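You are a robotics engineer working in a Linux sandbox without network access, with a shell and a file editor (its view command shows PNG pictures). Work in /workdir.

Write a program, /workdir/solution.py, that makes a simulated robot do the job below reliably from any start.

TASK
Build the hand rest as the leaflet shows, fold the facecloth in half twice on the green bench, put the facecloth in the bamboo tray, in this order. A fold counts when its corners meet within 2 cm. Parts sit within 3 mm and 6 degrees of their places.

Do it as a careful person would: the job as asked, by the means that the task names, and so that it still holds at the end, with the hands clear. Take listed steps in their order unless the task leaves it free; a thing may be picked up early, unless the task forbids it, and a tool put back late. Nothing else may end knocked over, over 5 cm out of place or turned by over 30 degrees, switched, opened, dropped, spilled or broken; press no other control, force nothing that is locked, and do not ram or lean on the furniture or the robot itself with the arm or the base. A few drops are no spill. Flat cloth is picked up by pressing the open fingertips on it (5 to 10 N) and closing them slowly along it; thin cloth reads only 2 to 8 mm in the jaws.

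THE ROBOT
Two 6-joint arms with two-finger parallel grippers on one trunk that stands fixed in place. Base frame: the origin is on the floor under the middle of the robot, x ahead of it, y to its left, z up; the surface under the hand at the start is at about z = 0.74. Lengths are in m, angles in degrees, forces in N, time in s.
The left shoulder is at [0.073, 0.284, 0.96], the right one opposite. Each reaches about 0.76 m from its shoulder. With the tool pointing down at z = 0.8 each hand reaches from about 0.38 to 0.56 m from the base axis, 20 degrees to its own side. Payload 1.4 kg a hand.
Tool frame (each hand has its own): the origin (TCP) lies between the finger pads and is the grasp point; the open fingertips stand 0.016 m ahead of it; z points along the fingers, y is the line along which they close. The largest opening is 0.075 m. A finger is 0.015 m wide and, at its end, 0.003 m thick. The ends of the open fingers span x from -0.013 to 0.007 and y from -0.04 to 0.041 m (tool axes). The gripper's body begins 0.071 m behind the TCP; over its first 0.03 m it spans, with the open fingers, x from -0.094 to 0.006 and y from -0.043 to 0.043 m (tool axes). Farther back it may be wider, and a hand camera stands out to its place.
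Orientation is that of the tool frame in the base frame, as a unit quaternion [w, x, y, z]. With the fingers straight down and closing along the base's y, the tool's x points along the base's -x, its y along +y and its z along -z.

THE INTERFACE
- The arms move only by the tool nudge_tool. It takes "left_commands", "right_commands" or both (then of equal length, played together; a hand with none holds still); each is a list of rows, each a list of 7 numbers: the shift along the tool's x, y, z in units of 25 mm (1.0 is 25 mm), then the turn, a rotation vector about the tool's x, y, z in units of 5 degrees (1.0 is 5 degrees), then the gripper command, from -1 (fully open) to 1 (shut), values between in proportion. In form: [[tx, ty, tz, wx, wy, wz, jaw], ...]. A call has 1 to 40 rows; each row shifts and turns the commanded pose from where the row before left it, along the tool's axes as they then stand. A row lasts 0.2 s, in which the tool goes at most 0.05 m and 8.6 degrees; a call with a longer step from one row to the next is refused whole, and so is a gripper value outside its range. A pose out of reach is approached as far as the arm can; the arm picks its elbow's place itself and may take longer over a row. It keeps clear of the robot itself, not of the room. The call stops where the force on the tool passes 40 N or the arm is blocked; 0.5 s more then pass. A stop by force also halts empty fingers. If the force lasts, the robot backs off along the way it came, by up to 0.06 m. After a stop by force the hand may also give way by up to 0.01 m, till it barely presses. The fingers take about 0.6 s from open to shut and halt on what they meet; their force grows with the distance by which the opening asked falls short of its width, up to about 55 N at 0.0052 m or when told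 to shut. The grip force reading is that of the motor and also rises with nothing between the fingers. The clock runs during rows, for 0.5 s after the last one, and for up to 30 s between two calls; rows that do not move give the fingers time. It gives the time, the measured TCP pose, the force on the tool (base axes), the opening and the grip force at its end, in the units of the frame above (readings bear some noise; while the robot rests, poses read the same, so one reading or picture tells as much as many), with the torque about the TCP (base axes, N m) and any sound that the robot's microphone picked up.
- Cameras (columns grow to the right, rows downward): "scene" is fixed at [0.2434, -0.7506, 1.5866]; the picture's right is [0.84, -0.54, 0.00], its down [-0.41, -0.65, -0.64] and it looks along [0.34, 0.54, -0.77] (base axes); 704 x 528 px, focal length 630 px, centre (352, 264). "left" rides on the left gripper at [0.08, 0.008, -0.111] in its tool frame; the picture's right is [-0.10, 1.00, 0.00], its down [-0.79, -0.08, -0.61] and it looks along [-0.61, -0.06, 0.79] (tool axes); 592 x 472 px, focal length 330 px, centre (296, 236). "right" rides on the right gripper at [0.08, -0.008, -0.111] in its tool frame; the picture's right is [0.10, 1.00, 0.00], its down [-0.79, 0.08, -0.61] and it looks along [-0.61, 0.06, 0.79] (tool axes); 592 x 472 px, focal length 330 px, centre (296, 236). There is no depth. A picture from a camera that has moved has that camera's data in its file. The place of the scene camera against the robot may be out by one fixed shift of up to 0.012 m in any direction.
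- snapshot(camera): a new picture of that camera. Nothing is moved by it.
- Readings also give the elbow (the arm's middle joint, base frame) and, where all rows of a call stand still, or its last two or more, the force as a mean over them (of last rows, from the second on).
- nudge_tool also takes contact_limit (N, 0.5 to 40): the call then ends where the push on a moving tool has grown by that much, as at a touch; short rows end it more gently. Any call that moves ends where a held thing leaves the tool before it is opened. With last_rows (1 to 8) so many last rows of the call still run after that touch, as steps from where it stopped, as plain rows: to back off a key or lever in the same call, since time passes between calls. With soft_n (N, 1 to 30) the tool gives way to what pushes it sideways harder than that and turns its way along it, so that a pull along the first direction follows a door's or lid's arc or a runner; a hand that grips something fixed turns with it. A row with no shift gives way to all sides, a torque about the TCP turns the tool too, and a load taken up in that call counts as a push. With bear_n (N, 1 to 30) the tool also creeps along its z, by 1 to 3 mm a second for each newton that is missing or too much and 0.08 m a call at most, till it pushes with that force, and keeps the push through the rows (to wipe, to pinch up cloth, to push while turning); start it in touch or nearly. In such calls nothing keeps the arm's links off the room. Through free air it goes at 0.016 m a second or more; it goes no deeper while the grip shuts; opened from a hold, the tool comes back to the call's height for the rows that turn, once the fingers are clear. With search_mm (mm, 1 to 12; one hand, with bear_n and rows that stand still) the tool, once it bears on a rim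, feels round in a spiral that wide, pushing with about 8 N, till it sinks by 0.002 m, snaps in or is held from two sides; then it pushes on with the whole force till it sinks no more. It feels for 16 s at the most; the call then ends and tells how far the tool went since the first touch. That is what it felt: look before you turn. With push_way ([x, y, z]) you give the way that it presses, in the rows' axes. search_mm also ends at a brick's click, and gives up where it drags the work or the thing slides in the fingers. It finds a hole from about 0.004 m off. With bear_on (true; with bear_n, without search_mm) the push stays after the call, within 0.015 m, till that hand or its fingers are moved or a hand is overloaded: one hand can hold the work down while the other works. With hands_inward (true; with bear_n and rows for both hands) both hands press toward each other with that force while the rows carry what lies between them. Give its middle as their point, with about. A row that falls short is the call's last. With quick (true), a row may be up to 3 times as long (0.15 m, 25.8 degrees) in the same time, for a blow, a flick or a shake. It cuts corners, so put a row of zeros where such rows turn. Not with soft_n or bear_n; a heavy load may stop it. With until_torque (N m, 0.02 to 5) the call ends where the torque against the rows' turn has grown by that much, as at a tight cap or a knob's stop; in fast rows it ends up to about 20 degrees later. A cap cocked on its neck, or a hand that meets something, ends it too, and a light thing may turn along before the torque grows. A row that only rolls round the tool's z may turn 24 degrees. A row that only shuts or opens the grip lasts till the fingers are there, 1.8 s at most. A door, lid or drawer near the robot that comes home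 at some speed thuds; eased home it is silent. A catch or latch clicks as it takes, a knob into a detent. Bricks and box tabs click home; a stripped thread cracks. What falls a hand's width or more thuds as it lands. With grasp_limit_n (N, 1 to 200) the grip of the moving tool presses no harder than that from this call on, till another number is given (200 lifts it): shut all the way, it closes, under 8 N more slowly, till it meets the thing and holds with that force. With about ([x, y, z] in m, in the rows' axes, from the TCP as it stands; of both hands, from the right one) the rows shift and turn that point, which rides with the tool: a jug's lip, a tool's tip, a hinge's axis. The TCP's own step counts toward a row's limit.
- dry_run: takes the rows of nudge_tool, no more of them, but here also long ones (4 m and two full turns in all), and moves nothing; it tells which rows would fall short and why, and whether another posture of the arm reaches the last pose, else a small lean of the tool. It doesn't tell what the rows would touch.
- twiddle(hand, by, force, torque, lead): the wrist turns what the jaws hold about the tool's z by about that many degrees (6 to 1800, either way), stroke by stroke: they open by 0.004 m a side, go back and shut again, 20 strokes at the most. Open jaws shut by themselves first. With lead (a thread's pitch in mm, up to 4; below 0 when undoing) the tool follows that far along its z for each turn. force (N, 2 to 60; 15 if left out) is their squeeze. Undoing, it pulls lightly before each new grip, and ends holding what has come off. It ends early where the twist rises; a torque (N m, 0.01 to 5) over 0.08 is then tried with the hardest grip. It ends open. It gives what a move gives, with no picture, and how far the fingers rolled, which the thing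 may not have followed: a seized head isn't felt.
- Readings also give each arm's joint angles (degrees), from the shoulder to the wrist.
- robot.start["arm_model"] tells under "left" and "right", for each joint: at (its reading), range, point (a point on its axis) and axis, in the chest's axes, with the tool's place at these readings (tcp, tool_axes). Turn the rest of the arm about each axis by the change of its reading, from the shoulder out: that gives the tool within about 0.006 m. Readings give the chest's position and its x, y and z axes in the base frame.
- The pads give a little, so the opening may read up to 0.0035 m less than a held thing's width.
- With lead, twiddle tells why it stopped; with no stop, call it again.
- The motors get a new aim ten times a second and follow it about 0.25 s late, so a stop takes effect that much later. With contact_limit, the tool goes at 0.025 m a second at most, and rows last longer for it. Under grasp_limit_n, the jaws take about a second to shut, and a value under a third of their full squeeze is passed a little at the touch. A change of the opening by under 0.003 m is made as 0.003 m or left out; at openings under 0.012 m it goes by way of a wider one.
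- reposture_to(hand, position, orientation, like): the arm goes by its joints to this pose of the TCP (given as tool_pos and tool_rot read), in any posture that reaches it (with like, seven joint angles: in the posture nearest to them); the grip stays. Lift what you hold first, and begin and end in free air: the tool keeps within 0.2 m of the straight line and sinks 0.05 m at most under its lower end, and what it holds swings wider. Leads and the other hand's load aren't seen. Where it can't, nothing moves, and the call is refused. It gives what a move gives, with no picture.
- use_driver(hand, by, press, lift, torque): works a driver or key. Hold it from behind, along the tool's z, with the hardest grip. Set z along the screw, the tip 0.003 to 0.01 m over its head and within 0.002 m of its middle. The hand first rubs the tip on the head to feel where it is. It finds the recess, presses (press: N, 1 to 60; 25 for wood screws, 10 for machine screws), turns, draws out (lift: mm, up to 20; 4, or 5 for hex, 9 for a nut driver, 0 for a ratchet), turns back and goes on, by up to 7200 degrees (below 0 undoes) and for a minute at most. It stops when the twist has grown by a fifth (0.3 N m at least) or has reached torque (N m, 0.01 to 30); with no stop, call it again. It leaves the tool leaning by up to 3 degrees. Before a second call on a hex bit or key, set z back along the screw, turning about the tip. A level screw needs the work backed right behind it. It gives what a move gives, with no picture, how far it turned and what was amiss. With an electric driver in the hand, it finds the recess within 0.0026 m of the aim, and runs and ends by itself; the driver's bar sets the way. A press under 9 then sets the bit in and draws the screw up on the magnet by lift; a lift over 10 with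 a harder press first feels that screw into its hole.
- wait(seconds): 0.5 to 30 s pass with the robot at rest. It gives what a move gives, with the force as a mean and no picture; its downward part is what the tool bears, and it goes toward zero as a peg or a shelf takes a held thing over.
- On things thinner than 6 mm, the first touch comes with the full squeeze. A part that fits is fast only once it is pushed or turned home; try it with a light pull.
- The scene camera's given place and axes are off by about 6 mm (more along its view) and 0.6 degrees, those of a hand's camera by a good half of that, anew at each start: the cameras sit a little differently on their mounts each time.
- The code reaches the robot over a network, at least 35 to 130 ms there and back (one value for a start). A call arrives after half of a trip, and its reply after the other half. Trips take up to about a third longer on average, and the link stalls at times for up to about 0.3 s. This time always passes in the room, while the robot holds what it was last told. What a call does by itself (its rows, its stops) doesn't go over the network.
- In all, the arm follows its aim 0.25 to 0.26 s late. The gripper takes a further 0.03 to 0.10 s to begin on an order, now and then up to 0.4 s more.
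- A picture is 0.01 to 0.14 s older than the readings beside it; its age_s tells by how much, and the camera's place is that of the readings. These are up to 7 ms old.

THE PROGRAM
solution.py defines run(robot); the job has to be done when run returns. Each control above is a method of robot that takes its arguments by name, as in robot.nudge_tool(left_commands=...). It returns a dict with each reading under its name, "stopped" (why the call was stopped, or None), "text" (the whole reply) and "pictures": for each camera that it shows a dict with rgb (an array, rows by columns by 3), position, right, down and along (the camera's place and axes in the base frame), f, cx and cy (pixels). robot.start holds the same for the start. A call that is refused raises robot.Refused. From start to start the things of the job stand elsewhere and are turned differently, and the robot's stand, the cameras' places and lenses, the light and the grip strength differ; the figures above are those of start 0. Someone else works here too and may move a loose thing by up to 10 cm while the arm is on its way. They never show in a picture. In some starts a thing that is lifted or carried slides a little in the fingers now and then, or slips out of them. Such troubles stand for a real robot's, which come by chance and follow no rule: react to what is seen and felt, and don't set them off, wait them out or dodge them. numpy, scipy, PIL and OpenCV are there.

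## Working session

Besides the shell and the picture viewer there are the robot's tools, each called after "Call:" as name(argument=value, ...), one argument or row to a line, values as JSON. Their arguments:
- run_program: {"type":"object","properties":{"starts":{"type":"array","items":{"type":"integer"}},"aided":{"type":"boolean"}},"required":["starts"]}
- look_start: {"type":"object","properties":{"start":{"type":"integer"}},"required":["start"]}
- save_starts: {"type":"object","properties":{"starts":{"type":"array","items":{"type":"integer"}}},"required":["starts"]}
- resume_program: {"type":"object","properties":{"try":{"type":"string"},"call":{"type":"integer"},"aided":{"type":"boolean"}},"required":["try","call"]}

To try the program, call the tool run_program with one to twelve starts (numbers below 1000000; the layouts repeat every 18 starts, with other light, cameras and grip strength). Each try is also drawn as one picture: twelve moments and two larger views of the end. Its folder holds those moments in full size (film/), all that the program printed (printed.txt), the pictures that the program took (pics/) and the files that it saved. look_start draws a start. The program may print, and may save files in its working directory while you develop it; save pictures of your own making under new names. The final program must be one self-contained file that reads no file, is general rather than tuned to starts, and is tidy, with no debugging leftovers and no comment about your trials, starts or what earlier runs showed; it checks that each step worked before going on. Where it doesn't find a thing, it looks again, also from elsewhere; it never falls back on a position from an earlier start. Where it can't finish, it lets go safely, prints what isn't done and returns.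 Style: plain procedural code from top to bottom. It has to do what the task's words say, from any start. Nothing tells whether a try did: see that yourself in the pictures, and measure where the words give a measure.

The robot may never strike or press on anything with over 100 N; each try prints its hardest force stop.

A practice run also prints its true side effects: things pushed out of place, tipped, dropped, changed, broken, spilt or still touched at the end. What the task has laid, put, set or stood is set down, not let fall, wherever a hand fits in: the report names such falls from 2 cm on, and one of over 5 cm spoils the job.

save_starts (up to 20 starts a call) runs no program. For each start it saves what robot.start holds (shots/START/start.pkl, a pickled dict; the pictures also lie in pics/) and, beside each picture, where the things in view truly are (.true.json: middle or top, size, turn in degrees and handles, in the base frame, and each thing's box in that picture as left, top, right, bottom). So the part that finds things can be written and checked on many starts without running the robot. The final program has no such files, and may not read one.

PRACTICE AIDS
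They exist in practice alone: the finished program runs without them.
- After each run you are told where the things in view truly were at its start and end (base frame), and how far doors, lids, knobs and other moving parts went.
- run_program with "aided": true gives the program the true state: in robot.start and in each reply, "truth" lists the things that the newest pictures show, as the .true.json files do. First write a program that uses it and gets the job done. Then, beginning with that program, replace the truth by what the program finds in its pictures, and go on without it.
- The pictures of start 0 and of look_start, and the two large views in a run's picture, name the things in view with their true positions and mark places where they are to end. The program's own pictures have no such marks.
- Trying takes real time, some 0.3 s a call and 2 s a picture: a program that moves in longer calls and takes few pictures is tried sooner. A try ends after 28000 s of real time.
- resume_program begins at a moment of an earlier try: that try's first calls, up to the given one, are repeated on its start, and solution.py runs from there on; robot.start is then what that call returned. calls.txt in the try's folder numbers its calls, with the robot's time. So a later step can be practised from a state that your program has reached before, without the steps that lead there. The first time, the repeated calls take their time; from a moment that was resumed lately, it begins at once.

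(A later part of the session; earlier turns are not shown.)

```bash
cd /workdir && cat src/b_edges.py src/c_things.py src/d_calib.py
```

```text
# ---------------------------------------------------------------- pictures

# Outer and inner outline of one finger in the tool frame (y counted outward from its pad), and the gripper's body.
FINGER_OUT = np.array([[0.0054, 0.0028, 0.0145], [0.0058, 0.0075, -0.0131], [0.006, 0.0185, -0.0397], [0.006, 0.023, -0.071]])
FINGER_IN = np.array([[0.0051, 0.0005, 0.0146], [-0.0052, 0.0004, 0.0148], [-0.0172, 0.0002, 0.0006],
                      [-0.0369, 0.0015, -0.0219], [-0.066, 0.0, -0.060]])
PALM = np.array([[x, y, z] for x in (-0.094, 0.008) for y in (-0.048, 0.048) for z in (-0.068, -0.095)])


def view_of(picture):
    R = Rotation.from_matrix(np.column_stack([picture["right"], picture["down"], picture["along"]])).as_matrix()
    rgb = np.ascontiguousarray(picture["rgb"]).astype(np.uint8)
    smooth = cv2.GaussianBlur(rgb.astype(np.float32), (0, 0), 0.8)
    return dict(rgb=rgb, smooth=smooth + 12, T=frame(R, picture["position"]), f=picture["f"],
                centre=np.array([picture["cx"], picture["cy"]]) - 0.5, free=np.ones(rgb.shape[:2], np.uint8))


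def mask_gripper(view, mount, width):
    """Mark what a hand's own gripper hides from its camera."""
    own = dict(view, T=mount)
    pieces = [np.vstack([FINGER_OUT[:2], FINGER_IN[:3]]), np.vstack([FINGER_OUT[1:], FINGER_IN[2:]])]
    hidden = np.zeros_like(view["free"])
    for points in [PALM] + [(p + [0, width / 2, 0]) * [1, side, 1] for p in pieces for side in (-1, 1)]:
        cv2.fillConvexPoly(hidden, cv2.convexHull(np.round(project(own, points)).astype(np.int32)), 1)
    view["free"] = 1 - cv2.dilate(hidden, np.ones((7, 7), np.uint8))


def project(view, points):
    c = apply(inverse(view["T"]), points)
    return view["centre"] + view["f"] * c[..., :2] / np.maximum(c[..., 2:], 0.01)


def on_plane(view, pixels, z):
    """Where the rays through these pixels meet the level plane at height z."""
    d = (np.asarray(pixels, float) - view["centre"]) / view["f"]
    rays = np.concatenate([d, np.ones_like(d[..., :1])], -1) @ view["T"][:3, :3].T
    return view["T"][:3, 3] + rays * ((z - view["T"][2, 3]) / np.minimum(rays[..., 2:], -1e-3))


def sample(image, pixels, nearest=False):
    pixels = np.asarray(pixels, np.float32)
    flat = pixels.reshape(-1, 2)
    padded = np.zeros((-(-max(len(flat), 1) // 1024) * 1024, 2), np.float32)
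    padded[:len(flat)] = np.clip(flat, -3000, 3000)
    out = cv2.remap(image, padded.reshape(-1, 1024, 2), None, cv2.INTER_NEAREST if nearest else cv2.INTER_LINEAR,
                    borderMode=cv2.BORDER_CONSTANT if nearest else cv2.BORDER_REPLICATE)
    return out.reshape((-1,) + image.shape[2:])[:len(flat)].reshape(pixels.shape[:-1] + image.shape[2:])


# ---------------------------------------------------------------- fitting shapes to edges

SCALES = (7, 5, 3.5, 2.5, 1.5, 1.0)


def ring(size, radius, z, centre=(0, 0), step=0.005):
    """Points round a rounded rectangle, with their outward normals."""
    a, b = size[0] / 2 - radius, size[1] / 2 - radius
    points, normals = [], []
    for k, (corner, length) in enumerate((((a, b), 2 * a), ((-a, b), 2 * b), ((-a, -b), 2 * a), ((a, -b), 2 * b))):
        count = int(round(radius * np.pi / 2 / step * 1.5))
        for angle in 90 * k + (np.arange(count) + 0.5) * 90 / max(count, 1):
            points.append(np.array([*corner, z]) + radius * way(angle))
            normals.append(way(angle))
        count = int(length / step)
        for s in (np.arange(count) + 0.5) * length / max(count, 1):
            points.append(np.array([*corner, z]) + radius * way(90 * k + 90) + s * way(90 * k + 180))
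            normals.append(way(90 * k + 90))
    return np.array(points) + [*centre, 0], np.array(normals)


def edge(outline, facing=0, bright=0, tangents=None):
    """Edge points. facing: the side of the wall that must face the camera (0: any); bright: the lighter side."""
    points, normals = outline
    return dict(p=points, n=normals, t=np.cross(UP, normals) if tangents is None else tangents,
                facing=np.full(len(points), facing), bright=np.full(len(points), bright))


def join(*edges):
    return {key: np.concatenate([e[key] for e in edges]) for key in edges[0]}


def walk(corners, step):
    """Evenly spaced points along a chain of corners, and the chain's direction at each."""
    legs = np.diff(corners, axis=0)
    lengths = np.maximum(np.linalg.norm(legs, axis=1), 1e-9)
    ends = np.concatenate([[0], np.cumsum(lengths)])
    s = np.arange(step / 2, ends[-1], step)
    k = np.searchsorted(ends, s, side="right") - 1
    tangents = legs[k] / lengths[k, None]
    return corners[k] + (s - ends[k])[:, None] * tangents, tangents


def silhouette(surface, eye, step=0.003):
    """Edge points of a convex body as seen from eye."""
    ahead = -unit(eye)
    side = unit(np.cross(ahead, np.eye(3)[np.argmin(np.abs(ahead))]))
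    rays = surface - eye
    flat = rays @ np.column_stack([side, np.cross(ahead, side)]) / np.maximum(rays @ ahead, 1e-3)[:, None]
    hull = cv2.convexHull(flat.astype(np.float32), returnPoints=False)[:, 0]
    points, tangents = walk(surface[np.append(hull, hull[0])], step)
    normals = np.cross(tangents, points - eye)
    normals *= (np.sign((normals * points).sum(1)) / np.linalg.norm(normals, axis=1))[:, None]
    return edge((points, normals), tangents=tangents)


def finger_edges(width):
    parts = []
    for side in (-1, 1):
        for corners, outward in ((FINGER_OUT[:3], 1), (FINGER_IN[:4], -1)):
            points, tangents = walk((corners + [0, width / 2, 0]) * [1, side, 1], 0.0025)
            parts.append(edge((points, np.tile([0.0, side * outward, 0.0], (len(points), 1))), 0, 1, tangents))
    return join(*parts)


def behind(view, points, T, size, margin=0.002):
    """Which points the box with this middle and size hides from the camera."""
    local, eye = apply(inverse(T), points), apply(inverse(T), view["T"][:3, 3])
    half = np.array(size) / 2 + [margin, margin, 0]
    d = eye - local
    d[np.abs(d) < 1e-9] = 1e-9
    t0, t1 = (-half - local) / d, (half - local) / d
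    return np.maximum(np.minimum(t0, t1).max(1), 0.004) < np.minimum(np.maximum(t0, t1).min(1), 1)


def seen_edges(view, edges, T, blockers=()):
    """The edge points in plain view: place, picture point, picture normal and lighter side."""
    if callable(edges):
        edges = edges(apply(inverse(T), view["T"][:3, 3]))
    X = apply(T, edges["p"])
    to_eye = view["T"][:3, 3] - X
    normal = edges["n"] @ T[:3, :3].T
    facing = (to_eye * normal).sum(1) / np.linalg.norm(to_eye, axis=1) * edges["facing"]
    u = project(view, X)
    along = project(view, X + 0.001 * edges["t"] @ T[:3, :3].T) - u
    across = np.column_stack([along[:, 1], -along[:, 0]]) / np.maximum(np.linalg.norm(along, axis=1), 1e-9)[:, None]
    across *= np.where(((project(view, X + 0.001 * normal) - u) * across).sum(1) < 0, -1, 1)[:, None]
    keep = ((edges["facing"] == 0) | (facing > 0.1)) & (to_eye @ view["T"][:3, 2] < -0.03)
    for side in (-3, 3):
        keep &= sample(view["free"], u + side * across, nearest=True) > 0
    for B, size in blockers:
        keep &= ~behind(view, X, B, size)
    return X[keep], u[keep], across[keep], edges["bright"][keep]


def edge_strength(view, u, across, bright, reach):
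    """Offsets along each normal and how much of an edge there is at each, from 0 to 1."""
    offsets = np.arange(-reach - 1, reach + 1.1, 0.5)
    along = np.column_stack([-across[:, 1], across[:, 0]])
    line = u[:, None] + offsets[None, :, None] * across[:, None]
    profile = sum(sample(view["smooth"], line + s * along[:, None]) for s in (-2, -0.7, 0.7, 2)) / 4
    step = np.log(profile[:, 4:] / profile[:, :-4])
    light = step.mean(2)
    colour = np.linalg.norm(step - light[..., None], axis=2)
    light = np.where(light * bright[:, None] < 0, 0.3 * light, light)
    size = np.hypot(light, 2.0 * colour)
    slope = size * (profile[:, 4:] + profile[:, :-4]).mean(2)
    crest = slope / np.maximum(ndimage.maximum_filter1d(slope, 7, axis=1), 1e-6)
    free = sample(view["free"], line[:, 2:-2], nearest=True)
    return offsets[2:-2], size ** 2 / (size ** 2 + 0.07 ** 2) * crest ** 8 * free


def fit_edges(view, edges, T, doubt, blockers=(), scales=SCALES, home=None):
    """Move a shape from T till its edges lie on the picture's. doubt: the covariance of its pose about home.
    Gives the pose, the covariance left, the number of edge points in view and the share that match."""
    home = T if home is None else home
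    stiff = np.linalg.inv(doubt)
    for scale in scales:
        X, u, across, bright = seen_edges(view, edges, T, blockers)
        if len(X) < 8:
            return dict(T=T, doubt=doubt, share=0.0, count=len(X))
        offsets, strength = edge_strength(view, u, across, bright, int(3 * scale + 2))
        local = apply(inverse(T), X)
        motions = [*np.eye(3), *(np.cross(axis, local) for axis in np.eye(3))]
        J = np.column_stack([((project(view, apply(T, local + 1e-5 * m)) - u) * across).sum(1) / 1e-5 for m in motions])
        away, x = offset(home, T), np.zeros(6)
        for _ in range(8):
            weights = strength * np.exp(-0.5 * ((offsets - (J @ x)[:, None]) / scale) ** 2)
            total = weights.sum(1)
            target = (weights * offsets).sum(1) / np.maximum(total, 1e-9)
            w = total / (total + 0.6) / (3 * scale ** 2 + len(X) * S.get("soft", 0.0) + S.get("soft2", 0.0))
            firmness = J.T @ (J * w[:, None]) + stiff
            x = np.linalg.solve(firmness, J.T @ (w * target) - stiff @ away)
        share = float((strength * (np.abs(offsets - (J @ x)[:, None]) < 1.0)).max(1).mean())
        T = T @ nudge(x)
    return dict(T=T, doubt=np.linalg.inv(firmness), share=share, count=len(X))


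def best_fit(view, edges, T, doubt, blockers=(), tries=6, enough=0.85, lengthwise=()):
    """fit_edges, begun anew from other likely poses while the match is poor; finely from these steps along its x."""
    root, dice, best = np.linalg.cholesky(doubt), np.random.default_rng(0), None
    starts = [(root @ dice.normal(size=6) * (k > 0), SCALES) for k in range(tries + 1)]
    starts[1:1] = [(root[:, 0] * step, SCALES[3:]) for step in lengthwise]
    for x, scales in starts:
        fit = fit_edges(view, edges, T @ nudge(x), doubt, blockers, scales, T)
        away = np.linalg.solve(root, offset(T, fit["T"]))
        fit["merit"] = fit["share"] - (away @ away + 40) / (4 * fit["count"] + 40)
        if best is None or fit["merit"] > best["merit"]:
            best = fit
        if best["share"] > enough:
            break
    return best


def top_view(view, z, low, high, step):
    """The picture laid out on the level plane at height z (rows along x, columns along y), and what of it is seen."""
    grid = np.stack(np.meshgrid(np.arange(low[0], high[0], step), np.arange(low[1], high[1], step), [z], indexing="ij"), -1)[:, :, 0]
    pixels, rays = project(view, grid), grid - view["T"][:3, 3]
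    steep = (rays @ view["T"][:3, 2] > 0.02) & (-rays[..., 2] > 0.4 * np.linalg.norm(rays, axis=2))
    return grid, pixels, (sample(view["free"], pixels, nearest=True) > 0) & steep


# ---------------------------------------------------------------- the kit (each frame in the middle of its part)

BENCH_Z = 0.74
TRAY_SIZE = (0.235, 0.286, 0.022)
WELL_SIZE, WELL_MIDDLE, WELL_FLOOR = (0.219, 0.209), (0.0, -0.031), -0.004
HOLES, HOLE_WIDTH = ((-0.0697, 0.1105), (0.0697, 0.1105)), 0.0243
POCKETS, POCKET_SIZE = ((-0.0507, 0.0), (0.0507, 0.0)), (0.0813, 0.0396)
SIZE = dict(leg=(0.0228, 0.0228, 0.070), bridge=(0.198, 0.0495, 0.019), cushion=(0.080, 0.038, 0.024))

TRAY_EDGES = join(
    edge(ring(TRAY_SIZE[:2], 0.0115, 0.0099)), edge(ring((0.234, 0.2855), 0.0115, -0.011), facing=1),
    edge(ring(WELL_SIZE, 0.006, 0.0098, WELL_MIDDLE), bright=1),
    *[edge(ring((HOLE_WIDTH, HOLE_WIDTH), HOLE_WIDTH / 2, 0.0095, hole), bright=1) for hole in HOLES])
TOP_EDGES = dict(bridge=join(*[edge(ring(POCKET_SIZE, 0.0, 0.008, pocket, 0.003), bright=1) for pocket in POCKETS]),
                 cushion=edge(ring(SIZE["cushion"][:2], 0.003, -0.007, step=0.003), facing=1, bright=-1))


def body(size, layers):
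    """Points on a convex part, from its layers: height, inset and corner radius."""
    angles = [way(a) for a in np.arange(0, 360, 10) + 5]
    return np.array([np.sign(d) * [size[0] / 2 - inset - r, size[1] / 2 - inset - r, 0] + r * d + z * UP
                     for z, inset, r in layers for d in angles])


SURFACE = dict(
    leg=body(SIZE["leg"], [(s * z, inset, 0.0114 - inset) for s in (-1, 1) for z, inset in ((0.035, 0.0015), (0.0335, 0))]),
    bridge=body(SIZE["bridge"], [(-0.0095, 0, 0.005), (0.0088, 0, 0.005), (0.0095, 0.0007, 0.0043)]),
    cushion=body(SIZE["cushion"], [(-0.0115, 0.0002, 0.003), (-0.007, 0, 0.003), (0.006, 0.0006, 0.006),
                                   (0.009, 0.0015, 0.005), (0.011, 0.004, 0.003), (0.0117, 0.007, 0.0)]))


def edges_of(kind):
    def edges(eye):
        outline = silhouette(SURFACE[kind], eye, 0.002 if kind == "leg" else 0.003)
        return join(outline, TOP_EDGES[kind]) if kind in TOP_EDGES and eye[2] > 0.02 else outline
    return edges


# The places in the order of the leaflet: the part, its middle in the tray's frame and how deep it sinks in.
SEATS = [("leg", (*HOLES[0], 0.031), 0.015), ("leg", (*HOLES[1], 0.031), 0.015), ("bridge", (0.0, HOLES[0][1], 0.065), 0.0105),
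         ("cushion", (POCKETS[0][0], HOLES[0][1], 0.081), 0.0055), ("cushion", (POCKETS[1][0], HOLES[0][1], 0.081), 0.0055)]
TRAY_BOXES = [((0, 0.108, 0), (0.235, 0.070, 0.022)), ((0, -0.139, 0), (0.235, 0.008, 0.022)), ((0, 0, -0.0075), (0.235, 0.286, 0.007)),
              ((-0.1135, 0, 0), (0.008, 0.286, 0.022)), ((0.1135, 0, 0), (0.008, 0.286, 0.022))]


# ---------------------------------------------------------------- where the hands truly are
# A Kalman filter keeps, for each arm, the errors of its joint readings, of its base, of its camera's mount and
# a rest that changes with the posture; and the tray's place. Every picture of the tray improves them.

JOINTS, BASE, MOUNT, REST = slice(0, 6), slice(6, 9), slice(9, 15), slice(15, 21)
ARM = dict(left=slice(0, 21), right=slice(21, 42))
TRAY = slice(42, 45)
REST_DOUBT = spread(0.0015, 0.0015, 0.0015, 0.3, 0.3, 0.3)
FIT_DOUBT = spread(0.0003, 0.0003, 0.0004, 0.12, 0.12, 0.05)


def true_pose(hand, T, x=None):
    """Where the tool is when it reads T."""
    x = (S["x"] if x is None else x)[ARM[hand]]
    points, axes = joint_axes(hand, T)
    for point, R in zip(points[::-1], Rotation.from_rotvec(axes * x[JOINTS, None]).as_matrix()[::-1]):
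        T = frame(R, point - R @ point) @ T
    rest = nudge(x[REST])
    return frame(rest[:3, :3] @ T[:3, :3], T[:3, 3] + x[BASE] + rest[:3, 3])


def reading_for(hand, goal):
    """What the tool reads when it truly is at goal."""
    T = goal
    for _ in range(3):
        T = goal @ inverse(true_pose(hand, T)) @ T
    return T


def here(hand):
    return true_pose(hand, pose(hand))


def mount(hand, x=None):
    return S["mount"][hand] @ nudge((S["x"] if x is None else x)[ARM[hand]][MOUNT])


def tray(x=None):
    px, py, yaw = (S["x"] if x is None else x)[TRAY]
    return frame(turn(UP, np.degrees(yaw)), [px, py, BENCH_Z + TRAY_SIZE[2] / 2])


def loosen(part, doubt, keep=1.0):
    """Let a part of the filter's state fade toward zero and grow less sure."""
    S["x"][part] *= keep
    S["P"][part, :] *= keep
    S["P"][:, part] *= keep
    S["P"][part, part] += doubt


def sensitivity(place, x):
    """How the pose place(x) changes with each entry of the state."""
    T = place(x)
    return np.column_stack([offset(T, place(x + 1e-6 * e)) / 1e-6 for e in np.eye(len(x))])


def learn(view, edges, place, blockers=(), start=None, need=0.6):
    """Fit a shape whose pose in the camera should be place(state); a good fit improves the state."""
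    x, P = S["x"], S["P"]
    H = sensitivity(place, x)
    doubt, T = H @ P @ H.T + FIT_DOUBT, view["T"] @ place(x)
    fit = best_fit(view, edges, T, doubt, blockers) if start is None else \
        fit_edges(view, edges, start, doubt, blockers, (2.5, 1.5, 1.0), T)
    fit["good"] = fit["share"] > need and fit["count"] >= 40
    if fit["good"]:
        gain = P @ H.T @ np.linalg.inv(doubt)
        error = offset(T, fit["T"])
        wanted = place(x) @ nudge(H @ gain @ error + offset(T @ nudge(error), fit["T"]))
        S["x"] = x + gain @ error
        S["x"] = S["x"] + gain @ offset(place(S["x"]), wanted)
        S["P"] = P - gain @ (doubt - fit["doubt"]) @ gain.T
    return fit


def start_filter(start):
    arm_doubt = np.concatenate([np.full(6, np.radians(2.3)) ** 2, np.full(3, 0.008) ** 2,
                                np.diag(spread(0.002, 0.002, 0.0035, 0.2, 0.2, 0.2)), np.diag(REST_DOUBT)])
    S["x"], S["P"] = np.zeros(45), np.diag(np.concatenate([arm_doubt, arm_doubt, np.ones(3)]))
    S["mount"], S["looked"] = {}, {}
    for hand in HANDS:
        view = view_of(start["pictures"][hand])
        S["mount"][hand] = inverse(pose(hand)) @ view["T"]
        S["looked"][hand] = pose(hand)
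        learn(dict(view, T=S["mount"][hand]), finger_edges(opening(hand)), lambda x: inverse(mount(hand, x)))


def placed(view):
    """Give a hand's picture the best known place of its camera."""
    view["tool"] = true_pose(view["hand"], view["read"])
    view["T"] = view["tool"] @ mount(view["hand"])
    return view


def hand_view(hand, picture):
    moved = offset(S["looked"][hand], pose(hand))
    keep = np.exp(-np.linalg.norm(moved[:3]) / 0.25 - np.linalg.norm(moved[3:]) / 1.2 - 0.01)
    first = ARM[hand].start
    loosen(slice(first + REST.start, first + REST.stop), (1 - keep ** 2) * REST_DOUBT, keep)
    S["looked"][hand] = pose(hand)
    view = dict(view_of(picture), hand=hand, read=pose(hand))
    mask_gripper(view, mount(hand), opening(hand))
    return placed(view)


def look(hand):
    return hand_view(hand, S["robot"].snapshot(camera=hand)["pictures"][hand])


def see_tray(view, blockers=(), start=None, need=0.7):
    """Fit the tray in a hand's picture and learn from it."""
    hand = view["hand"]
    loosen(TRAY, np.diag([0.0002, 0.0002, 0.001]) ** 2)
    fit = learn(view, TRAY_EDGES, lambda x: inverse(true_pose(hand, view["read"], x) @ mount(hand, x)) @ tray(x),
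                blockers, start, need)
    placed(view)
    return fit
```

```bash
cd /workdir && cat src/e_find.py src/f_reach.py
```

```text
# ---------------------------------------------------------------- finding the tray and the parts

def tray_guesses(view, count=8, step=0.004):
    """Likely poses of the tray, by sliding its outline over the picture as seen from above."""
    grid, pixels, seen = top_view(view, BENCH_Z + TRAY_SIZE[2], (0.0, -0.85), (0.9, 0.85), step)
    flat = cv2.GaussianBlur(np.log(sample(view["smooth"], pixels)), (0, 0), 0.6)
    gx, gy = np.gradient(flat, axis=(0, 1))
    lines = ((gx + 1j * gy) ** 2).sum(2)
    lines *= ndimage.binary_erosion(seen, iterations=2) / (np.abs(lines) + 0.01)
    green = ramp(flat[..., 1] - flat[..., 0], 0, 0.08) * seen
    layers = [cv2.GaussianBlur(a.astype(np.float32), (0, 0), 1.2) for a in (lines.real, lines.imag, seen, green)]
    upper = TRAY_EDGES["facing"] == 0
    inside = np.array([[x, y, 0] for x in np.linspace(-0.1, 0.1, 7) for y in np.linspace(-0.125, 0.125, 7)])
    found = []
    for yaw in range(0, 360, 4):
        R = turn(UP, yaw)
        normals = (TRAY_EDGES["n"][upper] @ R.T @ [1, 1j, 0]) ** 2
        sums = []
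        for layer, points, weights in zip(layers, [TRAY_EDGES["p"][upper]] * 3 + [inside], (normals.real, normals.imag, 1, 1)):
            kernel = np.zeros((95, 95), np.float32)
            np.add.at(kernel, tuple(np.round((points @ R.T)[:, :2] / step + 47).astype(int).T), weights)
            sums.append(cv2.filter2D(layer, -1, kernel, borderType=cv2.BORDER_CONSTANT))
        score = (sums[0] + sums[1] - 3 * sums[3]) / (sums[2] + 120)
        at = np.unravel_index(score.argmax(), score.shape)
        found.append((score[at], yaw, grid[at] - UP * TRAY_SIZE[2] / 2))
    guesses = []
    for _, yaw, p in sorted(found, key=lambda f: -f[0]):
        if all(abs(wrap(yaw - a)) > 6 or np.linalg.norm(p - b) > 0.015 for a, b in guesses):
            guesses.append((yaw, p))
    return [frame(turn(UP, yaw), p) for yaw, p in guesses[:count]]


def search_tray(view):
    """The best fit of the tray anywhere in a picture whose camera's place is only roughly known."""
    doubt = spread(0.01, 0.01, 0.012, 3.5, 3.5, 3.0)
    fits = [best_fit(view, TRAY_EDGES, guess, doubt, [(guess @ part["T"], np.add(SIZE[part["kind"]], 0.01)) for part in S["built"].values()], 3)
            for guess in tray_guesses(view)]
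    return max(fits, key=lambda fit: fit["merit"])


def tints(pixels):
    """Redness, yellowness and brightness, as logarithms."""
    r, g, b = np.moveaxis(np.log(pixels), -1, 0)
    return np.stack([r - g, g - b, g], -1)


def note_bamboo(view):
    """Keep the colour of the tray's deck, against which the parts' colours are judged."""
    spots = apply(tray(), [[x, y, 0.011] for x in np.linspace(-0.1, 0.1, 21) for y in (0.082, 0.09, 0.13, 0.137)])
    pixels = project(view, spots)
    seen = sample(view["free"], pixels, nearest=True) > 0
    for B, size in part_boxes():
        seen &= ~behind(view, spots, B, size)
    if seen.sum() > 20:
        S["bamboo"][view["hand"]] = np.median(tints(sample(view["smooth"], pixels[seen])), axis=0)


def likeness(view, kind):
    """How much each pixel has the colour of this kind of part, from 0 to 1."""
    if kind not in view:
        red, yellow, light = np.moveaxis(tints(view["smooth"]) - S["bamboo"][view["hand"]], -1, 0)
        brown = red - 0.65 * yellow
        view[kind] = dict(
            leg=ramp(yellow, 0.10, 0.25),
            bridge=ramp(brown, 0.07, 0.14) * ramp(brown, 0.5, 0.4) * ramp(light, 0.2, -0.1),
            cushion=ramp(yellow, -0.10, -0.20) * ramp(red, -0.34, -0.28) * ramp(brown, 0.22, 0.14) * ramp(light, -1.0, -0.6),
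        )[kind].astype(np.float32)
    return view[kind]


def colour_match(view, kind, T, blockers):
    """By how much the part's colour is stronger within its outline than round it; 0 if little of it is in view."""
    points = silhouette(SURFACE[kind], apply(inverse(T), view["T"][:3, 3]))
    means = []
    for spots in (np.vstack([points["p"] * 0.4, points["p"] * 0.75]), points["p"] + 0.005 * points["n"]):
        spots = apply(T, spots)
        pixels = project(view, spots)
        seen = sample(view["free"], pixels, nearest=True) > 0
        for B, size in blockers:
            seen &= ~behind(view, spots, B, size)
        if seen.mean() < 0.25:
            return 0.0
        means.append(sample(likeness(view, kind), pixels[seen]).mean())
    return float(means[0] - means[1])


def floor_under(p):
    """Height of what a part rests on here: the tray's well, its rim and deck, or the bench."""
    local = apply(inverse(tray()), p)[:2]
    if (np.abs(local - WELL_MIDDLE) < np.array(WELL_SIZE) / 2).all():
        return tray()[2, 3] + WELL_FLOOR
    return BENCH_Z + TRAY_SIZE[2] * (np.abs(local) < np.array(TRAY_SIZE[:2]) / 2).all()


def in_axes(R, doubt):
    """A covariance given in outer axes, in the axes of a part that is turned by R."""
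    M = np.kron(np.eye(2), R.T)
    return M @ doubt @ M.T


def fit_part(view, kind, T, doubt, blockers):
    """Fit a part near T (doubt in the base's axes); its merit counts both outline and colour."""
    fit = best_fit(view, edges_of(kind), T, in_axes(T[:3, :3], doubt), blockers, 3, 0.92, (0, -0.8, 0.8, -1.6, 1.6))
    fit["colour"] = colour_match(view, kind, fit["T"], blockers)
    fit["good"] = fit["count"] >= 25 and fit["share"] > 0.45 and fit["colour"] > 0.35 and fit["share"] + fit["colour"] > 1.1
    fit["merit"] += fit["colour"]
    return fit


def find_parts(view, kind, blockers):
    """All loose parts of this kind in the picture, standing or lying."""
    like = likeness(view, kind) * view["free"]
    for B, size in blockers:
        corners = project(view, apply(B, np.array(np.meshgrid(*[(-s / 2, s / 2) for s in size])).reshape(3, -1).T))
        cv2.fillConvexPoly(like, cv2.convexHull(np.clip(corners, -3000, 3000).astype(np.int32)), 0)
    votes = (2 * like - 1) * view["free"]
    count, _, stats, middles = cv2.connectedComponentsWithStats(
        cv2.morphologyEx((like > 0.5).astype(np.uint8), cv2.MORPH_OPEN, np.ones((7, 7), np.uint8)))
    found = []
    for k in np.argsort(-stats[1:, 4])[:8] + 1:
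        spot = on_plane(view, middles[k], BENCH_Z + 0.02)
        area = stats[k, 4] * (np.linalg.norm(spot - view["T"][:3, 3]) / view["f"]) ** 2
        if np.linalg.norm(spot - tray()[:3, 3]) > 0.33 or not 0.1 < area / (max(SIZE[kind]) * SIZE[kind][1]) < 5:
            continue
        fits = []
        for R0 in (np.eye(3), turn([0, 1, 0] if kind == "leg" else [1, 0, 0], 90)):
            height = np.abs(R0[2]) @ SIZE[kind] / 2
            options = [best_cover(view, votes, kind, turn(UP, yaw) @ R0, height, middles[k])
                       for yaw in (range(0, 180, 10) if kind != "leg" or R0[2, 2] < 0.5 else [0])]
            T = max(options, key=lambda option: option[0])[1]
            fits.append(fit_part(view, kind, T, spread(0.005, 0.005, 0.001, 0.5, 0.5, 6), blockers))
            fits[-1]["merit"] += 0.25 * R0[2, 2]
        found.append(max(fits, key=lambda fit: fit["merit"]))
        found[-1]["merit"] += 0.4 * (floor_under(found[-1]["T"][:3, 3]) > BENCH_Z)
        log('   cand', kind, [(round(f['share'], 2), round(f['colour'], 2), f['count'], mm(apply(inverse(tray()), f['T'][:3, 3])).tolist()) for f in fits]) if S.get('verbose') else 0  #dev
    kept = []
    for fit in sorted(found, key=lambda fit: -fit["merit"]):
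        if fit["good"] and fit["share"] + fit["colour"] > 1.25 and all(np.linalg.norm(fit["T"][:3, 3] - T[:3, 3]) > max(SIZE[kind]) * 0.4 for T in kept):
            kept.append(fit["T"])
    return kept


def best_cover(view, votes, kind, R, height, pixel):
    """Slide a part's outline over the votes near a pixel; gives the votes that it gathers at best, and its pose."""
    def resting(at):
        return frame(R, on_plane(view, at, floor_under(on_plane(view, at, BENCH_Z + 0.015 + height)) + height))
    coloured = SURFACE[kind][(SURFACE[kind] @ R[2] > 0) | (kind != "cushion")]
    hull = cv2.convexHull((project(view, apply(resting(pixel), coloured)) - pixel).astype(np.float32) / 2)
    reach = int(min(np.abs(hull).max(), 150)) + 2
    shape = np.zeros((2 * reach + 1, 2 * reach + 1), np.float32)
    cv2.fillConvexPoly(shape, np.round(hull + reach).astype(np.int32), 1)
    near = np.arange(-int(1.6 * reach), int(1.6 * reach) + 1) * 2.0
    sums = cv2.matchTemplate(sample(votes, np.stack(np.meshgrid(near, near), -1) + pixel, nearest=True), shape, cv2.TM_CCORR)
    _, most, _, at = cv2.minMaxLoc(sums)
    return most, resting(pixel + near[np.array(at) + reach])


def part_boxes(but=None):
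    """Pose and size of each known part that is not in a hand."""
    return [(tray() @ part["T"], SIZE[part["kind"]]) for part in S["loose"] + list(S["built"].values()) if part is not but]


# ---------------------------------------------------------------- moving among things

def box_points(low, high, step):
    grid = np.stack(np.meshgrid(*[np.linspace(a, b, int((b - a) / step) + 2) for a, b in zip(low, high)]), -1).reshape(-1, 3)
    return grid[(np.isclose(grid, low) | np.isclose(grid, high)).any(1)]


FINGER_POINTS = np.vstack([FINGER_OUT[:1], FINGER_IN[:2], walk(FINGER_OUT, 0.008)[0], walk(FINGER_IN, 0.008)[0]])
BODY_POINTS = np.vstack([box_points((-0.094, -0.055, -0.10), (0.008, 0.055, -0.071), 0.022),
                         box_points((-0.08, -0.036, -0.21), (-0.008, 0.036, -0.13), 0.04),
                         box_points((0.03, -0.025, -0.135), (0.10, 0.025, -0.095), 0.03)])


def gripper_points(width):
    finger = FINGER_POINTS + [0, width / 2, 0]
    return np.vstack([finger, finger * [1, -1, 1], BODY_POINTS])


def obstacles(but=None):
    if not S["bamboo"]:
        return []
    return part_boxes(but) + [(tray() @ frame(np.eye(3), middle), size) for middle, size in TRAY_BOXES]


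def clearance(points, boxes):
    """The least distance from these points to the boxes and the bench."""
    least = points[:, 2].min() - BENCH_Z
    for B, size in boxes:
        gap = np.abs((points - B[:3, 3]) @ B[:3, :3]) - np.array(size) / 2
        least = min(least, (np.linalg.norm(np.maximum(gap, 0), axis=1) + np.minimum(gap.max(1), 0)).min())
    return least


def go(hand, *goals, **options):
    """Straight legs to true poses."""
    return move(hand, *[reading_for(hand, goal) for goal in goals], **options)


def travel(hand, goal, load=None, width=None, speed=0.2, but=None):
    """Rise as little as is needed to clear everything, swing over, and come down to goal."""
    start, boxes = here(hand), obstacles(but)
    points = gripper_points(max(S["jaw"][hand], opening(hand), width or 0))
    points = points if load is None else np.vstack([points, load])
    for height in np.arange(min(start[2, 3], goal[2, 3]), 1.2, 0.01):
        A, B = (shifted(T, UP * max(height - T[2, 3], 0)) for T in (start, goal))
        path = sweep(hand, A, B)
        checks = [blend(P, Q, s) for P, Q in zip([A] + path, path) for s in (0, 0.5, 1)]
        if all(clearance(apply(T, points), boxes) > 0.014 for T in checks):
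            break
    A, B = reading_for(hand, A), reading_for(hand, B)
    reply = move(hand, *[A][:int(height > start[2, 3])], *sweep(hand, A, B), reading_for(hand, goal), speed=speed, width=width)
    if np.linalg.norm(offset(S["aim"][hand], pose(hand))[:3]) > 0.015 and slack(hand, S["aim"][hand]) > 0:
        S["aim"][hand] = pose(hand)
    return reply


def correct(hand, goal):
    """Add what the soft arm still lacks of goal to its command."""
    miss = offset(pose(hand), reading_for(hand, goal))
    return move(hand, S["aim"][hand] @ nudge(miss), speed=0.06)


def settle(hand, goal, within=0.0012, tries=3):
    for _ in range(tries):
        miss = offset(here(hand), goal)
        if np.linalg.norm(miss[:3]) + 0.04 * np.linalg.norm(miss[3:]) < within or correct(hand, goal)["stopped"]:
            break


def ease_off(hand):
    """Take the push off what the hand bears on: a stop on touch sets its command to where it is."""
    for _ in range(3):
        if move(hand, shifted(S["aim"][hand], -0.008 * UP), speed=0.02, contact_limit=0.5)["stopped"]:
            break


def rise(hand, height, speed=0.08):
    """Lift straight up by at least about this much."""
    top = pose(hand)[2, 3] + height
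    for _ in range(4):
        if pose(hand)[2, 3] > top - 0.006 or move(hand, shifted(S["aim"][hand], (top - pose(hand)[2, 3]) * UP), speed=speed)["stopped"]:
            break


def vantage(hand, target, distance, swing=0.0):
    """A pose from which the hand's camera sees target above the fingers, or as near to one as the arm gets."""
    base, options = S["arm"][hand]["base"], []
    for more in np.arange(0, 0.3, 0.03):
        for pitch in range(-20, 45, 5):
            T = down_pose([0, 0, 0], heading_of(target - base) + swing, pitch)
            T = shifted(T, target - apply(T @ S["mount"][hand], (distance + more) * unit([0, -0.27, 1])))
            room = min(slack(hand, T) - 8, 500 * (np.linalg.norm((T[:3, 3] - base)[:2]) - 0.16), 500 * (T[0, 3] - 0.16))
            options.append((abs(pitch) + 300 * more - 20 * min(room, 0), T))
    return min(options, key=lambda option: option[0])[1]


def parking(hand):
    base = S["arm"][hand]["base"]
    heading = 45 * np.sign(base[1])
    return down_pose(base * [1, 1, 0] + 0.24 * way(heading) + 0.97 * UP, heading)


def park(hand):
    if np.linalg.norm(here(hand)[:3, 3] - parking(hand)[:3, 3]) > 0.04:
        travel(hand, parking(hand), width=MAX_OPENING, speed=0.25)


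def other(hand):
    return HANDS[1 - HANDS.index(hand)]
```

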